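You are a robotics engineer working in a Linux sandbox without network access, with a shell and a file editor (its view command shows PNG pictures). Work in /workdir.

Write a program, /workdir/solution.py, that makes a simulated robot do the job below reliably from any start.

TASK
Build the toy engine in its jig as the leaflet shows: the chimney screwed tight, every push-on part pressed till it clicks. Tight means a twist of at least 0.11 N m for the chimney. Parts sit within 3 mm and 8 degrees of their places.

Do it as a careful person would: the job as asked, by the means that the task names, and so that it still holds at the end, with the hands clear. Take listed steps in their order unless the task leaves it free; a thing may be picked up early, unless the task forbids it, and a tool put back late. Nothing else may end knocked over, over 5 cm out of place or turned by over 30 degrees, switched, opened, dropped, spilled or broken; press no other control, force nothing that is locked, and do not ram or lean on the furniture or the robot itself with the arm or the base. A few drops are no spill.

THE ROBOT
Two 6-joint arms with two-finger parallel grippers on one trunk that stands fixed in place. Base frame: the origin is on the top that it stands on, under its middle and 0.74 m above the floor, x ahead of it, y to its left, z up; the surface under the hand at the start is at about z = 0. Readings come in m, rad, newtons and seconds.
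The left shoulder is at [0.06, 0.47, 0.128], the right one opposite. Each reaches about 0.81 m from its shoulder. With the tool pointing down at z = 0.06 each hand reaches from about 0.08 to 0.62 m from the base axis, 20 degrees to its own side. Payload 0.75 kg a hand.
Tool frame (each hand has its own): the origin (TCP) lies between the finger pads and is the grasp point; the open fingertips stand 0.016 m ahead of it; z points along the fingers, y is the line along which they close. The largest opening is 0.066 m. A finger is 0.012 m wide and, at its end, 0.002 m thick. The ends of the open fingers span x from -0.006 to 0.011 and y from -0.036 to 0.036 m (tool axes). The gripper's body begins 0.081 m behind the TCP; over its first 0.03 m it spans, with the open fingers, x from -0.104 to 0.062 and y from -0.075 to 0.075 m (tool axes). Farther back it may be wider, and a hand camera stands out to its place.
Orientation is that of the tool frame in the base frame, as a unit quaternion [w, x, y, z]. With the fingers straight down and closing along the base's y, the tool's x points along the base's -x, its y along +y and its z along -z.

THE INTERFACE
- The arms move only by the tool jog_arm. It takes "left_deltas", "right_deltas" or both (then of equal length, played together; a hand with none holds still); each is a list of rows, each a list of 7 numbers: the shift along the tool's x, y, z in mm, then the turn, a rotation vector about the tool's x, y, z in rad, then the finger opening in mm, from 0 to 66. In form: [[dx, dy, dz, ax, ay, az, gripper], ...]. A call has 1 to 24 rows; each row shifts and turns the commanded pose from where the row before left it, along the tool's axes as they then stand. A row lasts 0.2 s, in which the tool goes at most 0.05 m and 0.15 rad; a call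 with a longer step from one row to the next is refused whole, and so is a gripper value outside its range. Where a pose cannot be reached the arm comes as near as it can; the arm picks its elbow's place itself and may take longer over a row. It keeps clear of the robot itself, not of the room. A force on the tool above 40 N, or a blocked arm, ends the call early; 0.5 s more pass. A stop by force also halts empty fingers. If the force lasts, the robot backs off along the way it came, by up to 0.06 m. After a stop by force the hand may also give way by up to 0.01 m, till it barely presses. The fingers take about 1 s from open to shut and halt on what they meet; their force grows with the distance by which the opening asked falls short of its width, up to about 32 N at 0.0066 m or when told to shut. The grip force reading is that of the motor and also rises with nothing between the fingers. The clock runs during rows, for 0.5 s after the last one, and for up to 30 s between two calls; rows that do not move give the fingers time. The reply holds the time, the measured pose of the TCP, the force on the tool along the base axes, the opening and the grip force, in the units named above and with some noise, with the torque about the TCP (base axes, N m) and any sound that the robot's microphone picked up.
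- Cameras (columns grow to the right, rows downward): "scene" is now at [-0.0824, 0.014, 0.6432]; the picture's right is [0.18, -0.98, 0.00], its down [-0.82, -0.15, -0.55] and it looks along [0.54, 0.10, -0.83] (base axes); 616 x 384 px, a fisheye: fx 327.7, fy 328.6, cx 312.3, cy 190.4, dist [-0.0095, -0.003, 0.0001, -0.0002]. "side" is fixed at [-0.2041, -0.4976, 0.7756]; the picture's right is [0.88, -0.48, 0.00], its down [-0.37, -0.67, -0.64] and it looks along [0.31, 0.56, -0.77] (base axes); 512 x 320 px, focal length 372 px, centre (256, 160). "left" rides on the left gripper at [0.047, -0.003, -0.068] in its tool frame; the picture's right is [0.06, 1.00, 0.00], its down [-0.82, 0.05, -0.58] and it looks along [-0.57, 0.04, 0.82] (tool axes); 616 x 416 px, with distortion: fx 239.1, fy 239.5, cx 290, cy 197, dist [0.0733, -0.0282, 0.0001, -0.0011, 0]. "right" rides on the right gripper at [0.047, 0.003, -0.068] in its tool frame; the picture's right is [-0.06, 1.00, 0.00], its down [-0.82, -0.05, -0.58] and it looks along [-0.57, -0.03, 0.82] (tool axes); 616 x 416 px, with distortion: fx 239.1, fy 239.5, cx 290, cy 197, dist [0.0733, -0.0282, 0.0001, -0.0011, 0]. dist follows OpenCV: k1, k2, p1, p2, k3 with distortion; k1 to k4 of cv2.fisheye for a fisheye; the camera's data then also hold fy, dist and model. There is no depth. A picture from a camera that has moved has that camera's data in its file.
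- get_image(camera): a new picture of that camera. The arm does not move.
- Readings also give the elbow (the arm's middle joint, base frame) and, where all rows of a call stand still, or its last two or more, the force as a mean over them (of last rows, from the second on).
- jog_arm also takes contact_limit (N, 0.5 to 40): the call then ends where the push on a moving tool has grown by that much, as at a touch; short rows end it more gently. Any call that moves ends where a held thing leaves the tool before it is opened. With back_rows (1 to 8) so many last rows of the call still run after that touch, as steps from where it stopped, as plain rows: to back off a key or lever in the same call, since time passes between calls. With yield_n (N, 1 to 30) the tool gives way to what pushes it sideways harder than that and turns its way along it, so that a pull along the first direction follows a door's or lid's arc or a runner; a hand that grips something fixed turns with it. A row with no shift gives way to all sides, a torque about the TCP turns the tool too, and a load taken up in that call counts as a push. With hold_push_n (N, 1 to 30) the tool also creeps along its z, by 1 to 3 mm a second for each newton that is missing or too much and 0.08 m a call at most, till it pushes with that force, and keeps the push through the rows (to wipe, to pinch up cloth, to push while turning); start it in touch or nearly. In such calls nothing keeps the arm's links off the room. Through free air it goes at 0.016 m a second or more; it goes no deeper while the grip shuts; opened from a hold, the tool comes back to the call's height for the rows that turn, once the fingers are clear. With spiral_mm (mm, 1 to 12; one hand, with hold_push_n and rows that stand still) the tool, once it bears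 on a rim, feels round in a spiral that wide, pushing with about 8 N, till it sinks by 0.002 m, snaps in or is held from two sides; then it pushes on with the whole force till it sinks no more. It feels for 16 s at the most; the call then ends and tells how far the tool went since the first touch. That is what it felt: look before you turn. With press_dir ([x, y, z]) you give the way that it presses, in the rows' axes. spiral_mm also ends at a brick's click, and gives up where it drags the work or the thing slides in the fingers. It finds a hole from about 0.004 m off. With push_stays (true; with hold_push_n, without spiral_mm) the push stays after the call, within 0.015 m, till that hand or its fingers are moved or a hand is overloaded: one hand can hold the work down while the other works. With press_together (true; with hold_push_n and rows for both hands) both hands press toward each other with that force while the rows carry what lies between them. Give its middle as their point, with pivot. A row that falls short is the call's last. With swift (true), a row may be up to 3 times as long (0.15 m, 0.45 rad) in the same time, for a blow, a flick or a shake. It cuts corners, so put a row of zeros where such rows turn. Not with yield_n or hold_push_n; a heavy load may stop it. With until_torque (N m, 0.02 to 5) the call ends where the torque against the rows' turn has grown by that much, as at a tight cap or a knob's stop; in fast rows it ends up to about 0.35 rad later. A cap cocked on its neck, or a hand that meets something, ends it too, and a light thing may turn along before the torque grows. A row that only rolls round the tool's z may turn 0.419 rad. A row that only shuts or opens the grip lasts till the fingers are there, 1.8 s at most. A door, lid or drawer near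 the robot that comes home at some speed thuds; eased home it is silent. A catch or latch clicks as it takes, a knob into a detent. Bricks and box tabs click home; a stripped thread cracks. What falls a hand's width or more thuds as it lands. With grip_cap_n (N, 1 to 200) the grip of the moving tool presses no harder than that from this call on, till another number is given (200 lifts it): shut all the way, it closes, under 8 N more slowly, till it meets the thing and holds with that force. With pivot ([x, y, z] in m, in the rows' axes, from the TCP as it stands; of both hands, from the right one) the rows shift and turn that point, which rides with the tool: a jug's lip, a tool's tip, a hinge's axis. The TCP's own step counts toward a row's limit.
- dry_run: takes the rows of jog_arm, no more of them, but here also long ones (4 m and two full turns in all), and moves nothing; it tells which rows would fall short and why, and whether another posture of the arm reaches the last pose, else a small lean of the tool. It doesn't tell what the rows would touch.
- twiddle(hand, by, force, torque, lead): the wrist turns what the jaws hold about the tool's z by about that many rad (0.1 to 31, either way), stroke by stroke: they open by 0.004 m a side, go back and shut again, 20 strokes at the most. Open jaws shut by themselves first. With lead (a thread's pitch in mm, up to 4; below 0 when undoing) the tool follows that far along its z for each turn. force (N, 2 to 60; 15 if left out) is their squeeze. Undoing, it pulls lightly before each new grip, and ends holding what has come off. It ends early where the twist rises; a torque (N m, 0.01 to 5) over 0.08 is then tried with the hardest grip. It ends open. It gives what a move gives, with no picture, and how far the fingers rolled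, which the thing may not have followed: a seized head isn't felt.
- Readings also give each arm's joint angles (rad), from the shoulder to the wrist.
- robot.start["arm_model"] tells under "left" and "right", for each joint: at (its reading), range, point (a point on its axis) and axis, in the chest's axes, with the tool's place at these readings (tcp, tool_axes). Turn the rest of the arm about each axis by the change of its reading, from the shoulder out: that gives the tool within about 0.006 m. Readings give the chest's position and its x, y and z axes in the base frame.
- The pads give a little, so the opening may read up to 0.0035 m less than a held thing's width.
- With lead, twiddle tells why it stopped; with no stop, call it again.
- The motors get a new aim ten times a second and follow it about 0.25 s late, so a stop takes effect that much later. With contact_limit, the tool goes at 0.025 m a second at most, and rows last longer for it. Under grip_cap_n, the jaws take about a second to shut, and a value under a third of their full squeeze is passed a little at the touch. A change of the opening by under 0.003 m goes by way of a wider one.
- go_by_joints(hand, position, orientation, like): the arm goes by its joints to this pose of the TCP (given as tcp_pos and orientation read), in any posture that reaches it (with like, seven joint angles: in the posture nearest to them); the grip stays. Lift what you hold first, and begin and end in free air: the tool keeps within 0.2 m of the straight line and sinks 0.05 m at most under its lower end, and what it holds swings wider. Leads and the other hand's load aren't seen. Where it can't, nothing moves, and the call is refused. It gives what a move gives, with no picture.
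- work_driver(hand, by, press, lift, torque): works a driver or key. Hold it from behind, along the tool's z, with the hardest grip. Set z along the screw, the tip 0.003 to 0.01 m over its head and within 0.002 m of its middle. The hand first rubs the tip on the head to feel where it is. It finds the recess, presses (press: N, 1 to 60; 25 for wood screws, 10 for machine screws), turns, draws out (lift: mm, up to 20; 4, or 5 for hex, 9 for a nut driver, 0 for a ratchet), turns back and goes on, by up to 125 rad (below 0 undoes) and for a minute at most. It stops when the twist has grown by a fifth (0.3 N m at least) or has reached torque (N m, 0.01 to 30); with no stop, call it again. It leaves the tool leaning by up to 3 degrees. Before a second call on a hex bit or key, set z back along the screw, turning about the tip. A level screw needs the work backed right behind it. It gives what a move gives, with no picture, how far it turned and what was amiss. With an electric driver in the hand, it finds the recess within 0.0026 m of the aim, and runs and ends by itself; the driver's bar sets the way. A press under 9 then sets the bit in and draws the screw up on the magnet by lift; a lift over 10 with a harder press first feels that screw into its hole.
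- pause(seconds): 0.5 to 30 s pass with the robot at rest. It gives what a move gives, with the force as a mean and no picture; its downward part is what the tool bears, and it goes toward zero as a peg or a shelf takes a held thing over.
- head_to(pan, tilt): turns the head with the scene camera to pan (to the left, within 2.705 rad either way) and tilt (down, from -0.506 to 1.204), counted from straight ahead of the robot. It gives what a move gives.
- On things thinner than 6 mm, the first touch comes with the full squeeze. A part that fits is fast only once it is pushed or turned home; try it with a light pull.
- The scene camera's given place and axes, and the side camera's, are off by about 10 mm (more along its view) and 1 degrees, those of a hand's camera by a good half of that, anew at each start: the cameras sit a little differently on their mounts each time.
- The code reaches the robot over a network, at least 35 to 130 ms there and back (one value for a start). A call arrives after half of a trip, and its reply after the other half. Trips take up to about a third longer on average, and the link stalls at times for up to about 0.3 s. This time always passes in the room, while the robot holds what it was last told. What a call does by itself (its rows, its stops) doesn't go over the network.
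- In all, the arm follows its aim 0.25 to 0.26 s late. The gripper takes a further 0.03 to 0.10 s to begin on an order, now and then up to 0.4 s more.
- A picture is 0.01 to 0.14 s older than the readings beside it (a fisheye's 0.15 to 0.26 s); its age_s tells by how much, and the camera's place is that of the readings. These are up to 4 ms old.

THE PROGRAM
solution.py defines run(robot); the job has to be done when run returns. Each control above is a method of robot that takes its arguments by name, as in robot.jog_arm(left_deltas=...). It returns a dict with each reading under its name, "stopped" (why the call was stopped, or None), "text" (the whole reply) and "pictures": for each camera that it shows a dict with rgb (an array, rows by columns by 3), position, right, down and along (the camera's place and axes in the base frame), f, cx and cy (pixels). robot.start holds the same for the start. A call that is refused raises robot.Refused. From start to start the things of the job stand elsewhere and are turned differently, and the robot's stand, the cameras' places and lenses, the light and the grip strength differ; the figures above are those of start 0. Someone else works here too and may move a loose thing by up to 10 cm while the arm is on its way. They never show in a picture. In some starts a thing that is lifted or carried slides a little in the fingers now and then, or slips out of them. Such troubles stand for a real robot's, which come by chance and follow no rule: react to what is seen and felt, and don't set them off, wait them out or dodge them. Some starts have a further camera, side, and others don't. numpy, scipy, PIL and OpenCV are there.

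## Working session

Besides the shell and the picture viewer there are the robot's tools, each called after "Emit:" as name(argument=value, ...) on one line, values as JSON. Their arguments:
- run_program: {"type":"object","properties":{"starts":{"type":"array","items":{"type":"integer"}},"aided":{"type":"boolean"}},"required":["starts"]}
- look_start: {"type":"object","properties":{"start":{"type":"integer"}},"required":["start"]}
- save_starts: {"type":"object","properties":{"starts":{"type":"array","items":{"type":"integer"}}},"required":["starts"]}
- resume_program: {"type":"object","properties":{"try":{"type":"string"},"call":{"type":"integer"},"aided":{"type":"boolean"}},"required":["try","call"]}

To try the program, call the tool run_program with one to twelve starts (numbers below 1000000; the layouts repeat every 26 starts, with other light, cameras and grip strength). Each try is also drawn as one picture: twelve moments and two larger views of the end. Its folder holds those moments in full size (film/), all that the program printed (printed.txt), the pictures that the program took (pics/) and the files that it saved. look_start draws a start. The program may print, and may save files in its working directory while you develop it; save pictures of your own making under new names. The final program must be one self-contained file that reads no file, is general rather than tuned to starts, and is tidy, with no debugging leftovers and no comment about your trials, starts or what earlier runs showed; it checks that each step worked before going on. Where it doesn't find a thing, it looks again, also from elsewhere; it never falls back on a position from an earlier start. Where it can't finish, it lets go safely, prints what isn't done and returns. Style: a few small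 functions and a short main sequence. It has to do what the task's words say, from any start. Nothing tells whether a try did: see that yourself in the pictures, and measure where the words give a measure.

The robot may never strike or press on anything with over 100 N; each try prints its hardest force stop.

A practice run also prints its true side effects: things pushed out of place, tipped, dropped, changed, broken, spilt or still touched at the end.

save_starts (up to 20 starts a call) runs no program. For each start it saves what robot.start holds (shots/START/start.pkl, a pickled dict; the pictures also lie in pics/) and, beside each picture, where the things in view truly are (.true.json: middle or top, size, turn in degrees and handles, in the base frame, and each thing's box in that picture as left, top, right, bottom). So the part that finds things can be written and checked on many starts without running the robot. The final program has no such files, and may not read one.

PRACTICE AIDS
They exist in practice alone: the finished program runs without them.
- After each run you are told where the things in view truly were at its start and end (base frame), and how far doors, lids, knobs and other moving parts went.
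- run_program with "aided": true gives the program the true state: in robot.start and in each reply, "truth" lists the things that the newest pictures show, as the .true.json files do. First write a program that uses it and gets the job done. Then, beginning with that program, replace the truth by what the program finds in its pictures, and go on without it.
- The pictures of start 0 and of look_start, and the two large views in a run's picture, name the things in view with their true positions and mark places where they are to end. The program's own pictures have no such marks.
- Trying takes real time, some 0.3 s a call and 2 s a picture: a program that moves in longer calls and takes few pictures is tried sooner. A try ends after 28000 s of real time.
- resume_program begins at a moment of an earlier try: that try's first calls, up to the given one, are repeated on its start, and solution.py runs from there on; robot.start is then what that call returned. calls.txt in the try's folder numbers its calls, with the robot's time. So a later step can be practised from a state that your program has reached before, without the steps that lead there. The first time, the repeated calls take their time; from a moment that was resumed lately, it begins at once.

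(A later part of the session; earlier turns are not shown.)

```bash
cat /tmp/a.txt /tmp/b.txt | sort -n
```

```text
 0 chassis  t  0 ok  0.31 e  6 t  0 (w0.11 o0.28) | ok  0.37 e  5 t180 (w0.17 o0.36) | ok  0.30 e  6 t  0 (w0.09 o0.22) 35s
 1 chassis  t  2 ok  0.22 e  4 t  2 (w0.07 o0.20) | ok  0.33 e 17 t178 (w0.11 o0.30) | BAD 0.11 e 45 t171 (w0.11 o0.00) 36s
 2 chassis  t  0 BAD 0.21 e 42 t180 (w0.21 o0.12) | BAD 0.12 e 66 t151 (w0.12 o0.07) | BAD 0.10 e 40 t177 (w0.10 o0.03) 44s
 3 chassis  t 90 BAD 0.04 e140 t  0 (w0.04 o0.00) | ok  0.15 e  2 t  0 (w0.07 o0.06) | BAD 0.04 e 21 t  0 (w0.04 o0.00) 30s
 4 chassis  t  0 ok  0.29 e  2 t  0 (w0.12 o0.20) | ok  0.30 e  3 t  0 (w0.13 o0.30) | ok  0.26 e  2 t  0 (w0.12 o0.22) 36s
 5 geared w t 81 BAD 0.25 e133 t  0 (w0.25 o0.15) | ok  0.23 e  5 t  0 (w0.08 o0.00) | ok  0.20 e  7 t  0 (w0.05 o0.04) 26s
 6 geared w t 94 ok  0.27 e  2 t  2 (w0.05 o0.00) | ok  0.37 e  2 t  2 (w0.13 o0.13) | ok  0.29 e  2 t  2 (w0.02 o0.04) 23s
 7 geared w t  3 BAD 0.05 e309 t 87 (w0.05 o0.00) | ok  0.50 e  5 t  3 (w0.11 o0.10) | ok  0.33 e  3 t  3 (w0.07 o0.04) 20s
 8 geared w t126 ok  0.35 e  1 t  0 (w0.15 o0.12) | ok  0.27 e  3 t  0 (w0.10 o0.00) | ok  0.28 e  1 t  2 (w0.04 o0.07) 29s
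 9 geared w t 75 ok  0.24 e  8 t  3 (w0.22 o0.00) | BAD 0.06 e133 t  0 (w0.06 o0.00) | BAD 0.06 e 84 t  3 (w0.06 o0.00) 24s
10 wheelset t 78 ok  0.29 e  8 t  0 (w0.18 o0.02) | ok  0.40 e  6 t  0 (w0.08 o0.05) 10s
11 wheelset t 57 BAD 0.08 e360 t  0 (w0.08 o0.00) | ok  0.33 e  5 t  3 (w0.10 o0.05) | ok  0.29 e  5 t  3 (w0.06 o0.14) 20s
12 wheelset t  6 ok  0.23 e  3 t  0 (w0.03 o0.04) | ok  0.35 e  2 t  0 (w0.08 o0.31) | ok  0.18 e  3 t  0 (w0.02 o0.02) 19s
13 wheelset t 37 ok  0.16 e  3 t  1 (w0.07 o0.03) | ok  0.27 e  2 t  1 (w0.11 o0.19) | ok  0.25 e  2 t  1 (w0.13 o0.00) 17s
14 wheelset t 90 ok  0.34 e  3 t  0 (w0.06 o0.03) | ok  0.38 e  4 t  0 (w0.15 o0.00) | ok  0.31 e  3 t  0 (w0.08 o0.00) 17s
15 wheelset t158 ok  0.07 e 19 t 68 (w0.06 o0.00) | BAD 0.23 e235 t 68 (w0.23 o0.00) | ok  0.40 e  4 t  2 (w0.07 o0.02) 15s
16 wheelset t152 BAD 0.05 e214 t  2 (w0.05 o0.00) | ok  0.18 e 15 t 52 (w0.12 o0.00) | ok  0.20 e  3 t  0 (w0.04 o0.07) 21s
17 wheelset t 36 ok  0.29 e  4 t  0 (w0.03 o0.02) | ok  0.33 e  3 t  0 (w0.03 o0.06) | ok  0.36 e  3 t  0 (w0.05 o0.03) 15s
18 wheelset t138 ok  0.14 e 18 t  9 (w0.09 o0.00) | ok  0.17 e 13 t  0 (w0.13 o0.10) | ok  0.29 e  1 t  1 (w0.05 o0.13) 23s
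19 wheelset t 16 BAD 0.25 e 93 t  2 (w0.25 o0.00) | ok  0.36 e  2 t  2 (w0.20 o0.29) | ok  0.22 e  2 t  2 (w0.04 o0.03) 22s
20 wheelset t 45 BAD 0.05 e 50 t  3 (w0.05 o0.02) | ok  0.21 e  3 t  3 (w0.09 o0.04) | ok  0.21 e  4 t  3 (w0.03 o0.11) 18s
21 motor    t  0 ok  0.15 e  4 t 73 (w0.05 o0.11) | ok  0.22 e  5 t 73 (w0.13 o0.20) | BAD 0.12 e  5 t 73 (w0.02 o0.12) 30s
22 motor    t  0 ok  0.24 e  2 t  0 (w0.08 o0.21) | BAD 0.08 e266 t 95 (w0.08 o0.00) | ok  0.21 e  1 t  0 (w0.01 o0.18) 23s
23 motor    t 82 ok  0.25 e 10 t  2 (w0.02 o0.25) | BAD 0.13 e144 t  9 (w0.13 o0.00) | BAD 0.20 e 15 t 21 (w0.00 o0.14) 30s
24 motor    t  0 ok  0.22 e  3 t  0 (w0.09 o0.19) | ok  0.36 e  3 t 73 (w0.10 o0.32) | BAD 0.26 e 75 t  0 (w0.26 o0.00) 20s
25 motor    t 66 ok  0.21 e  1 t  7 (w0.08 o0.20) | ok  0.22 e  4 t 66 (w0.13 o0.22) | ok  0.21 e  2 t  7 (w0.04 o0.20) 24s
26 motor    t  0 ok  0.21 e  4 t  0 (w0.05 o0.18) | BAD 0.09 e154 t  0 (w0.09 o0.00) | ok  0.19 e  3 t  0 (w0.02 o0.17) 19s
27 weight   t 90 BAD 0.00 e152 t  0 (w0.00 o0.00) | BAD 0.09 e315 t  0 (w0.09 o0.00) | BAD 0.11 e 49 t  0 (w0.11 o0.00) 8s
28 weight   t 90 BAD 0.05 e290 t  0 (w0.05 o0.00) | ok  0.17 e  2 t  0 (w0.00 o0.00) | ok  0.07 e  4 t  0 (w0.03 o0.00) 5s
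29 weight   t  0 BAD 0.01 e254 t  0 (w0.01 o0.00) | ok  0.32 e  2 t  0 (w0.00 o0.00) | ok  0.07 e  2 t  0 (w0.01 o0.00) 6s
30 weight   t  0 BAD 0.01 e366 t  0 (w0.01 o0.00) | ok  0.22 e  2 t  0 (w0.09 o0.00) | ok  0.08 e  3 t  0 (w0.01 o0.00) 7s
31 cell     t110 ok  0.37 e  6 t  2 (w0.00 o0.00) | ok  0.12 e 14 t  2 (w0.00 o0.00) | ok  0.40 e  5 t  2 (w0.00 o0.00) 3s
32 cell     t113 ok  0.42 e  3 t  1 (w0.00 o0.00) | ok  0.25 e  3 t  1 (w0.00 o0.00) | ok  0.41 e  4 t  1 (w0.00 o0.00) 5s
33 cell     t 81 ok  0.13 e  1 t  3 (w0.00 o0.00) | ok  0.29 e  3 t  3 (w0.00 o0.00) | ok  0.33 e  3 t  3 (w0.00 o0.00) 3s
34 cell     t143 ok  0.31 e  2 t  1 (w0.00 o0.00) | ok  0.28 e  2 t  1 (w0.00 o0.00) | ok  0.34 e  2 t  1 (w0.00 o0.00) 5s
35 footplat t  0 ok  0.52 e  3 t  0 (w0.13 o0.14) | ok  0.51 e  4 t  0 (w0.40 o0.14) | ok  0.42 e  3 t  0 (w0.17 o0.15) 27s
36 footplat t117 BAD 0.12 e 41 t117 (w0.12 o0.11) | BAD 0.18 e 42 t 73 (w0.18 o0.15) | ok  0.16 e  2 t  0 (w0.12 o0.04) 31s
37 footplat t 15 BAD 0.20 e 75 t 15 (w0.20 o0.00) | BAD 0.39 e 42 t 15 (w0.39 o0.00) | BAD 0.19 e 60 t 15 (w0.19 o0.00) 29s
38 footplat t  0 ok  0.51 e  6 t  0 (w0.21 o0.20) | ok  0.42 e  6 t  0 (w0.25 o0.32) | ok  0.54 e  6 t  0 (w0.22 o0.17) 17s
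39 footplat t 73 BAD 0.16 e 74 t 32 (w0.16 o0.10) | BAD 0.27 e 46 t 34 (w0.27 o0.20) | BAD 0.18 e 34 t 48 (w0.18 o0.00) 29s
40 boiler   t122 ok  0.19 e  1 t  1 (w0.03 o0.07) | ok  0.26 e  1 t  1 (w0.07 o0.13) | ok  0.20 e  2 t  1 (w0.07 o0.05) 31s
41 boiler   t 91 BAD 0.06 e 31 t 10 (w0.06 o0.06) | BAD 0.14 e 26 t 31 (w0.09 o0.13) | BAD 0.23 e  4 t 30 (w0.04 o0.16) 37s
42 boiler   t 48 ok  0.15 e 11 t 73 (w0.05 o0.14) | ok  0.14 e  3 t 55 (w0.08 o0.10) | BAD 0.12 e  6 t 63 (w0.03 o0.08) 35s
43 boiler   t  0 ok  0.25 e  4 t  0 (w0.07 o0.17) | ok  0.27 e  4 t  0 (w0.13 o0.20) | BAD 0.20 e  4 t 32 (w0.05 o0.12) 38s
44 chimney  t  0 BAD 0.19 e298 t 23 (w0.19 o0.00) | ok  0.00 e 23 t  0 (w0.00 o0.00) | BAD 0.24 e 20 t 11 (w0.06 o0.14) 19s
45 chimney  t 84 BAD 0.22 e328 t 96 (w0.22 o0.21) | ok  0.27 e  2 t  0 (w0.15 o0.16) | BAD 0.12 e 80 t 11 (w0.12 o0.08) 23s
46 chimney  t 82 ok  0.47 e  4 t  2 (w0.23 o0.16) | ok  0.46 e  4 t  2 (w0.23 o0.26) | ok  0.42 e  4 t  2 (w0.00 o0.16) 19s
47 chimney  t 84 ok  0.44 e  4 t  0 (w0.17 o0.11) | BAD 0.20 e289 t 31 (w0.20 o0.00) | ok  0.38 e  5 t  0 (w0.00 o0.11) 14s
48 chimney  t 84 ok  0.51 e  2 t  0 (w0.19 o0.14) | BAD 0.13 e165 t 78 (w0.13 o0.00) | ok  0.46 e  3 t  0 (w0.00 o0.12) 16s
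49 dome     t 90 ok  0.42 e  4 t  0 (w0.14 o0.41) | BAD 0.17 e339 t 90 (w0.17 o0.00) | ok  0.51 e  4 t  0 (w0.09 o0.49) 12s
50 dome     t 90 BAD 0.10 e247 t  0 (w0.10 o0.00) | BAD 0.14 e280 t 90 (w0.14 o0.00) 10s
51 dome     t180 ok  0.40 e  4 t  0 (w0.00 o0.29) | BAD 0.10 e278 t  0 (w0.10 o0.00) | ok  0.42 e  4 t  0 (w0.02 o0.28) 14s
52 dome     t  0 ok  0.53 e  6 t  0 (w0.10 o0.40) | BAD 0.16 e190 t180 (w0.16 o0.00) | ok  0.64 e  5 t  0 (w0.06 o0.45) 15s
53 dome     t 90 BAD 0.10 e 90 t 90 (w0.10 o0.00) | BAD 0.19 e145 t 90 (w0.19 o0.00) | ok  0.42 e  3 t  0 (w0.00 o0.25) 14s
54 headlamp t 90 ok  0.35 e  4 t  0 (w0.15 o0.31) | ok  0.41 e  2 t  0 (w0.00 o0.40) | ok  0.34 e  4 t  0 (w0.00 o0.22) 26s
```

```bash
cd /workdir && ls -la . src dev && wc -l src/*.py && cat /tmp/a.txt /tmp/b.txt | tail -60; ls /tmp/bash_jobs.1000/b3dd6fd7a5eb; nproc; free -m
```

```text
.:
total 44
drwxr-xr-x  8 agent agent 4096 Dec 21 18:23 .
drwxr-xr-x 22 root  root  4096 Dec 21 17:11 ..
drwxr-xr-x  6 agent agent 4096 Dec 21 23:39 dev
drwxr-xr-x  2 agent agent 4096 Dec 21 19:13 pics
drwxr-xr-x 64 agent agent 4096 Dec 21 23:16 runs
drwxr-xr-x 28 agent agent 4096 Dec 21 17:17 shots
-rw-r--r--  1 agent agent  111 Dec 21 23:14 solution.py
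drwxr-xr-x  2 agent agent 4096 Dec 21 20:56 src
drwxr-xr-x  3 agent agent 4096 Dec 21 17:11 start0

dev:
total 274280
drwxr-xr-x 6 agent agent      4096 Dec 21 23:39 .
drwxr-xr-x 8 agent agent      4096 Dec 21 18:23 ..
drwxr-xr-x 2 agent agent      4096 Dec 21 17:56 __pycache__
-rw-r--r-- 1 agent agent 280605610 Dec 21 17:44 ba.pkl
-rw-r--r-- 1 agent agent      5426 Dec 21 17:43 ba.py
-rw-r--r-- 1 agent agent      1287 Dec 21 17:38 ba1.py
-rw-r--r-- 1 agent agent       687 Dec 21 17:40 ba2.py
-rw-r--r-- 1 agent agent       858 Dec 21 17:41 ba3.py
-rw-r--r-- 1 agent agent       482 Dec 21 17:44 ba4.py
-rw-r--r-- 1 agent agent      2119 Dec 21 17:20 base0.py
-rw-r--r-- 1 agent agent       626 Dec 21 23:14 build.py
-rw-r--r-- 1 agent agent      1933 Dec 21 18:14 cal1.py
-rw-r--r-- 1 agent agent       917 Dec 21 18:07 det1.py
-rw-r--r-- 1 agent agent       955 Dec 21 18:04 det2.py
-rw-r--r-- 1 agent agent      1366 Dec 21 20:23 det3.py
-rw-r--r-- 1 agent agent      1085 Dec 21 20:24 det4.py
-rw-r--r-- 1 agent agent       616 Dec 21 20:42 det5.py
-rw-r--r-- 1 agent agent       639 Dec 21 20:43 det6.py
-rw-r--r-- 1 agent agent      1626 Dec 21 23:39 det7.py
-rw-r--r-- 1 agent agent      1058 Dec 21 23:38 dr.py
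-rw-r--r-- 1 agent agent      2767 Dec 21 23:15 drop.py
-rw-r--r-- 1 agent agent      8985 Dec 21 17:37 fing.pkl
-rw-r--r-- 1 agent agent      3810 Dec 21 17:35 fing.py
-rw-r--r-- 1 agent agent       398 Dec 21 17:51 fr1.py
-rw-r--r-- 1 agent agent      1456 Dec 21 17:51 fr2.py
-rw-r--r-- 1 agent agent      3266 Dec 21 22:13 hooks.py
-rw-r--r-- 1 agent agent      1301 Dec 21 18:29 id1.py
-rw-r--r-- 1 agent agent       502 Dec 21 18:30 id2.py
-rw-r--r-- 1 agent agent       784 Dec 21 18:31 id3.py
-rw-r--r-- 1 agent agent       802 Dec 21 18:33 id4.py
-rw-r--r-- 1 agent agent       859 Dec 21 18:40 id5.py
-rw-r--r-- 1 agent agent       512 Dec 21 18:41 id6.py
-rw-r--r-- 1 agent agent      1013 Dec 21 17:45 kin.py
-rw-r--r-- 1 agent agent      1413 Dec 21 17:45 kin2.py
-rw-r--r-- 1 agent agent       555 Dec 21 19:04 lay.py
-rw-r--r-- 1 agent agent      1375 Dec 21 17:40 lib.py
-rw-r--r-- 1 agent agent      2482 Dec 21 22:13 load.py
-rw-r--r-- 1 agent agent      1367 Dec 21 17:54 maps.py
-rw-r--r-- 1 agent agent      1158 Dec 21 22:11 mk.py
-rw-r--r-- 1 agent agent      7359 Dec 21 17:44 models_p.py
-rw-r--r-- 1 agent agent      1104 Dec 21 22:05 plan1.py
-rw-r--r-- 1 agent agent       651 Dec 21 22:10 plan2.py
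-rw-r--r-- 1 agent agent      1017 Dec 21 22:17 plan3.py
-rw-r--r-- 1 agent agent      1231 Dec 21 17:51 plot.py
-rw-r--r-- 1 agent agent      1627 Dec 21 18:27 s013.py
-rw-r--r-- 1 agent agent       338 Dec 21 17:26 sheet.py
-rw-r--r-- 1 agent agent      1150 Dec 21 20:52 show.py
drwxr-xr-x 2 agent agent      4096 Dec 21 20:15 src_old
drwxr-xr-x 2 agent agent      4096 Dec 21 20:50 src_old2
drwxr-xr-x 2 agent agent      4096 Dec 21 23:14 src_old3
-rw-r--r-- 1 agent agent      1256 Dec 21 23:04 stat.py
-rw-r--r-- 1 agent agent      2266 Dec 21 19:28 steps.py
-rw-r--r-- 1 agent agent       727 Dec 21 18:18 stiff.py
-rw-r--r-- 1 agent agent       526 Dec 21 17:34 t1.py
-rw-r--r-- 1 agent agent       333 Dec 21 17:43 t2.py
-rw-r--r-- 1 agent agent       592 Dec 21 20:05 t3.py
-rw-r--r-- 1 agent agent       631 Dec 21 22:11 t4.py
-rw-r--r-- 1 agent agent       402 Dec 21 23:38 t5.py

src:
total 96
drwxr-xr-x 2 agent agent  4096 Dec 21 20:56 .
drwxr-xr-x 8 agent agent  4096 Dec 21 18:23 ..
-rw-r--r-- 1 agent agent  6899 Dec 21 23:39 a_geometry.py
-rw-r--r-- 1 agent agent 10571 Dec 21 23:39 b_parts.py
-rw-r--r-- 1 agent agent 20024 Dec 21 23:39 c_vision.py
-rw-r--r-- 1 agent agent  8390 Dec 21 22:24 d_arm.py
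-rw-r--r-- 1 agent agent  3791 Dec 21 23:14 e_calibration.py
-rw-r--r-- 1 agent agent  8853 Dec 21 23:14 f_bench.py
-rw-r--r-- 1 agent agent 15834 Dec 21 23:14 g_work.py
-rw-r--r-- 1 agent agent  2920 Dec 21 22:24 h_main.py
  187 src/a_geometry.py
  179 src/b_parts.py
  338 src/c_vision.py
  163 src/d_arm.py
   69 src/e_calibration.py
  163 src/f_bench.py
  307 src/g_work.py
   85 src/h_main.py
 1491 total
 0 chassis  t  0 ok  0.31 e  6 t  0 (w0.11 o0.28) | ok  0.37 e  5 t180 (w0.17 o0.36) | ok  0.30 e  6 t  0 (w0.09 o0.22) 35s
 2 chassis  t  0 BAD 0.21 e 42 t180 (w0.21 o0.12) | BAD 0.12 e 66 t151 (w0.12 o0.07) | BAD 0.10 e 40 t177 (w0.10 o0.03) 44s
 4 chassis  t  0 ok  0.29 e  2 t  0 (w0.12 o0.20) | ok  0.30 e  3 t  0 (w0.13 o0.30) | ok  0.26 e  2 t  0 (w0.12 o0.22) 36s
 6 geared w t 94 ok  0.27 e  2 t  2 (w0.05 o0.00) | ok  0.37 e  2 t  2 (w0.13 o0.13) | ok  0.29 e  2 t  2 (w0.02 o0.04) 23s
 8 geared w t126 ok  0.35 e  1 t  0 (w0.15 o0.12) | ok  0.27 e  3 t  0 (w0.10 o0.00) | ok  0.28 e  1 t  2 (w0.04 o0.07) 29s
10 wheelset t 78 ok  0.29 e  8 t  0 (w0.18 o0.02) | ok  0.40 e  6 t  0 (w0.08 o0.05) 10s
12 wheelset t  6 ok  0.23 e  3 t  0 (w0.03 o0.04) | ok  0.35 e  2 t  0 (w0.08 o0.31) | ok  0.18 e  3 t  0 (w0.02 o0.02) 19s
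14 wheelset t 90 ok  0.34 e  3 t  0 (w0.06 o0.03) | ok  0.38 e  4 t  0 (w0.15 o0.00) | ok  0.31 e  3 t  0 (w0.08 o0.00) 17s
16 wheelset t152 BAD 0.05 e214 t  2 (w0.05 o0.00) | ok  0.18 e 15 t 52 (w0.12 o0.00) | ok  0.20 e  3 t  0 (w0.04 o0.07) 21s
18 wheelset t138 ok  0.14 e 18 t  9 (w0.09 o0.00) | ok  0.17 e 13 t  0 (w0.13 o0.10) | ok  0.29 e  1 t  1 (w0.05 o0.13) 23s
20 wheelset t 45 BAD 0.05 e 50 t  3 (w0.05 o0.02) | ok  0.21 e  3 t  3 (w0.09 o0.04) | ok  0.21 e  4 t  3 (w0.03 o0.11) 18s
22 motor    t  0 ok  0.24 e  2 t  0 (w0.08 o0.21) | BAD 0.08 e266 t 95 (w0.08 o0.00) | ok  0.21 e  1 t  0 (w0.01 o0.18) 23s
24 motor    t  0 ok  0.22 e  3 t  0 (w0.09 o0.19) | ok  0.36 e  3 t 73 (w0.10 o0.32) | BAD 0.26 e 75 t  0 (w0.26 o0.00) 20s
26 motor    t  0 ok  0.21 e  4 t  0 (w0.05 o0.18) | BAD 0.09 e154 t  0 (w0.09 o0.00) | ok  0.19 e  3 t  0 (w0.02 o0.17) 19s
28 weight   t 90 BAD 0.05 e290 t  0 (w0.05 o0.00) | ok  0.17 e  2 t  0 (w0.00 o0.00) | ok  0.07 e  4 t  0 (w0.03 o0.00) 5s
30 weight   t  0 BAD 0.01 e366 t  0 (w0.01 o0.00) | ok  0.22 e  2 t  0 (w0.09 o0.00) | ok  0.08 e  3 t  0 (w0.01 o0.00) 7s
32 cell     t113 ok  0.42 e  3 t  1 (w0.00 o0.00) | ok  0.25 e  3 t  1 (w0.00 o0.00) | ok  0.41 e  4 t  1 (w0.00 o0.00) 5s
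34 cell     t143 ok  0.31 e  2 t  1 (w0.00 o0.00) | ok  0.28 e  2 t  1 (w0.00 o0.00) | ok  0.34 e  2 t  1 (w0.00 o0.00) 5s
36 footplat t117 BAD 0.12 e 41 t117 (w0.12 o0.11) | BAD 0.18 e 42 t 73 (w0.18 o0.15) | ok  0.16 e  2 t  0 (w0.12 o0.04) 31s
38 footplat t  0 ok  0.51 e  6 t  0 (w0.21 o0.20) | ok  0.42 e  6 t  0 (w0.25 o0.32) | ok  0.54 e  6 t  0 (w0.22 o0.17) 17s
40 boiler   t122 ok  0.19 e  1 t  1 (w0.03 o0.07) | ok  0.26 e  1 t  1 (w0.07 o0.13) | ok  0.20 e  2 t  1 (w0.07 o0.05) 31s
42 boiler   t 48 ok  0.15 e 11 t 73 (w0.05 o0.14) | ok  0.14 e  3 t 55 (w0.08 o0.10) | BAD 0.12 e  6 t 63 (w0.03 o0.08) 35s
44 chimney  t  0 BAD 0.19 e298 t 23 (w0.19 o0.00) | ok  0.00 e 23 t  0 (w0.00 o0.00) | BAD 0.24 e 20 t 11 (w0.06 o0.14) 19s
46 chimney  t 82 ok  0.47 e  4 t  2 (w0.23 o0.16) | ok  0.46 e  4 t  2 (w0.23 o0.26) | ok  0.42 e  4 t  2 (w0.00 o0.16) 19s
48 chimney  t 84 ok  0.51 e  2 t  0 (w0.19 o0.14) | BAD 0.13 e165 t 78 (w0.13 o0.00) | ok  0.46 e  3 t  0 (w0.00 o0.12) 16s
50 dome     t 90 BAD 0.10 e247 t  0 (w0.10 o0.00) | BAD 0.14 e280 t 90 (w0.14 o0.00) 10s
52 dome     t  0 ok  0.53 e  6 t  0 (w0.10 o0.40) | BAD 0.16 e190 t180 (w0.16 o0.00) | ok  0.64 e  5 t  0 (w0.06 o0.45) 15s
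54 headlamp t 90 ok  0.35 e  4 t  0 (w0.15 o0.31) | ok  0.41 e  2 t  0 (w0.00 o0.40) | ok  0.34 e  4 t  0 (w0.00 o0.22) 26s
56 headlamp t 90 ok  0.46 e  5 t  0 (w0.09 o0.43) | ok  0.41 e  2 t  0 (w0.16 o0.30) | ok  0.49 e  5 t  0 (w0.05 o0.43) 43s
 1 chassis  t  2 ok  0.22 e  4 t  2 (w0.07 o0.20) | ok  0.33 e 17 t178 (w0.11 o0.30) | BAD 0.11 e 45 t171 (w0.11 o0.00) 36s
 3 chassis  t 90 BAD 0.04 e140 t  0 (w0.04 o0.00) | ok  0.15 e  2 t  0 (w0.07 o0.06) | BAD 0.04 e 21 t  0 (w0.04 o0.00) 30s
 5 geared w t 81 BAD 0.25 e133 t  0 (w0.25 o0.15) | ok  0.23 e  5 t  0 (w0.08 o0.00) | ok  0.20 e  7 t  0 (w0.05 o0.04) 26s
 7 geared w t  3 BAD 0.05 e309 t 87 (w0.05 o0.00) | ok  0.50 e  5 t  3 (w0.11 o0.10) | ok  0.33 e  3 t  3 (w0.07 o0.04) 20s
 9 geared w t 75 ok  0.24 e  8 t  3 (w0.22 o0.00) | BAD 0.06 e133 t  0 (w0.06 o0.00) | BAD 0.06 e 84 t  3 (w0.06 o0.00) 24s
11 wheelset t 57 BAD 0.08 e360 t  0 (w0.08 o0.00) | ok  0.33 e  5 t  3 (w0.10 o0.05) | ok  0.29 e  5 t  3 (w0.06 o0.14) 20s
13 wheelset t 37 ok  0.16 e  3 t  1 (w0.07 o0.03) | ok  0.27 e  2 t  1 (w0.11 o0.19) | ok  0.25 e  2 t  1 (w0.13 o0.00) 17s
15 wheelset t158 ok  0.07 e 19 t 68 (w0.06 o0.00) | BAD 0.23 e235 t 68 (w0.23 o0.00) | ok  0.40 e  4 t  2 (w0.07 o0.02) 15s
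17 wheelset t 36 ok  0.29 e  4 t  0 (w0.03 o0.02) | ok  0.33 e  3 t  0 (w0.03 o0.06) | ok  0.36 e  3 t  0 (w0.05 o0.03) 15s
19 wheelset t 16 BAD 0.25 e 93 t  2 (w0.25 o0.00) | ok  0.36 e  2 t  2 (w0.20 o0.29) | ok  0.22 e  2 t  2 (w0.04 o0.03) 22s
21 motor    t  0 ok  0.15 e  4 t 73 (w0.05 o0.11) | ok  0.22 e  5 t 73 (w0.13 o0.20) | BAD 0.12 e  5 t 73 (w0.02 o0.12) 30s
23 motor    t 82 ok  0.25 e 10 t  2 (w0.02 o0.25) | BAD 0.13 e144 t  9 (w0.13 o0.00) | BAD 0.20 e 15 t 21 (w0.00 o0.14) 30s
25 motor    t 66 ok  0.21 e  1 t  7 (w0.08 o0.20) | ok  0.22 e  4 t 66 (w0.13 o0.22) | ok  0.21 e  2 t  7 (w0.04 o0.20) 24s
27 weight   t 90 BAD 0.00 e152 t  0 (w0.00 o0.00) | BAD 0.09 e315 t  0 (w0.09 o0.00) | BAD 0.11 e 49 t  0 (w0.11 o0.00) 8s
29 weight   t  0 BAD 0.01 e254 t  0 (w0.01 o0.00) | ok  0.32 e  2 t  0 (w0.00 o0.00) | ok  0.07 e  2 t  0 (w0.01 o0.00) 6s
31 cell     t110 ok  0.37 e  6 t  2 (w0.00 o0.00) | ok  0.12 e 14 t  2 (w0.00 o0.00) | ok  0.40 e  5 t  2 (w0.00 o0.00) 3s
33 cell     t 81 ok  0.13 e  1 t  3 (w0.00 o0.00) | ok  0.29 e  3 t  3 (w0.00 o0.00) | ok  0.33 e  3 t  3 (w0.00 o0.00) 3s
35 footplat t  0 ok  0.52 e  3 t  0 (w0.13 o0.14) | ok  0.51 e  4 t  0 (w0.40 o0.14) | ok  0.42 e  3 t  0 (w0.17 o0.15) 27s
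37 footplat t 15 BAD 0.20 e 75 t 15 (w0.20 o0.00) | BAD 0.39 e 42 t 15 (w0.39 o0.00) | BAD 0.19 e 60 t 15 (w0.19 o0.00) 29s
39 footplat t 73 BAD 0.16 e 74 t 32 (w0.16 o0.10) | BAD 0.27 e 46 t 34 (w0.27 o0.20) | BAD 0.18 e 34 t 48 (w0.18 o0.00) 29s
41 boiler   t 91 BAD 0.06 e 31 t 10 (w0.06 o0.06) | BAD 0.14 e 26 t 31 (w0.09 o0.13) | BAD 0.23 e  4 t 30 (w0.04 o0.16) 37s
43 boiler   t  0 ok  0.25 e  4 t  0 (w0.07 o0.17) | ok  0.27 e  4 t  0 (w0.13 o0.20) | BAD 0.20 e  4 t 32 (w0.05 o0.12) 38s
45 chimney  t 84 BAD 0.22 e328 t 96 (w0.22 o0.21) | ok  0.27 e  2 t  0 (w0.15 o0.16) | BAD 0.12 e 80 t 11 (w0.12 o0.08) 23s
47 chimney  t 84 ok  0.44 e  4 t  0 (w0.17 o0.11) | BAD 0.20 e289 t 31 (w0.20 o0.00) | ok  0.38 e  5 t  0 (w0.00 o0.11) 14s
49 dome     t 90 ok  0.42 e  4 t  0 (w0.14 o0.41) | BAD 0.17 e339 t 90 (w0.17 o0.00) | ok  0.51 e  4 t  0 (w0.09 o0.49) 12s
51 dome     t180 ok  0.40 e  4 t  0 (w0.00 o0.29) | BAD 0.10 e278 t  0 (w0.10 o0.00) | ok  0.42 e  4 t  0 (w0.02 o0.28) 14s
53 dome     t 90 BAD 0.10 e 90 t 90 (w0.10 o0.00) | BAD 0.19 e145 t 90 (w0.19 o0.00) | ok  0.42 e  3 t  0 (w0.00 o0.25) 14s
55 headlamp t 90 ok  0.28 e  2 t  0 (w0.08 o0.27) | ok  0.48 e  2 t  0 (w0.14 o0.47) | ok  0.34 e  2 t  0 (w0.03 o0.25) 44s
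pid
stderr
stdout
waiter
2
               total        used        free      shared  buff/cache   available
Mem:            3991        2645        1235          13         345        1345
Swap:              0           0           0
```

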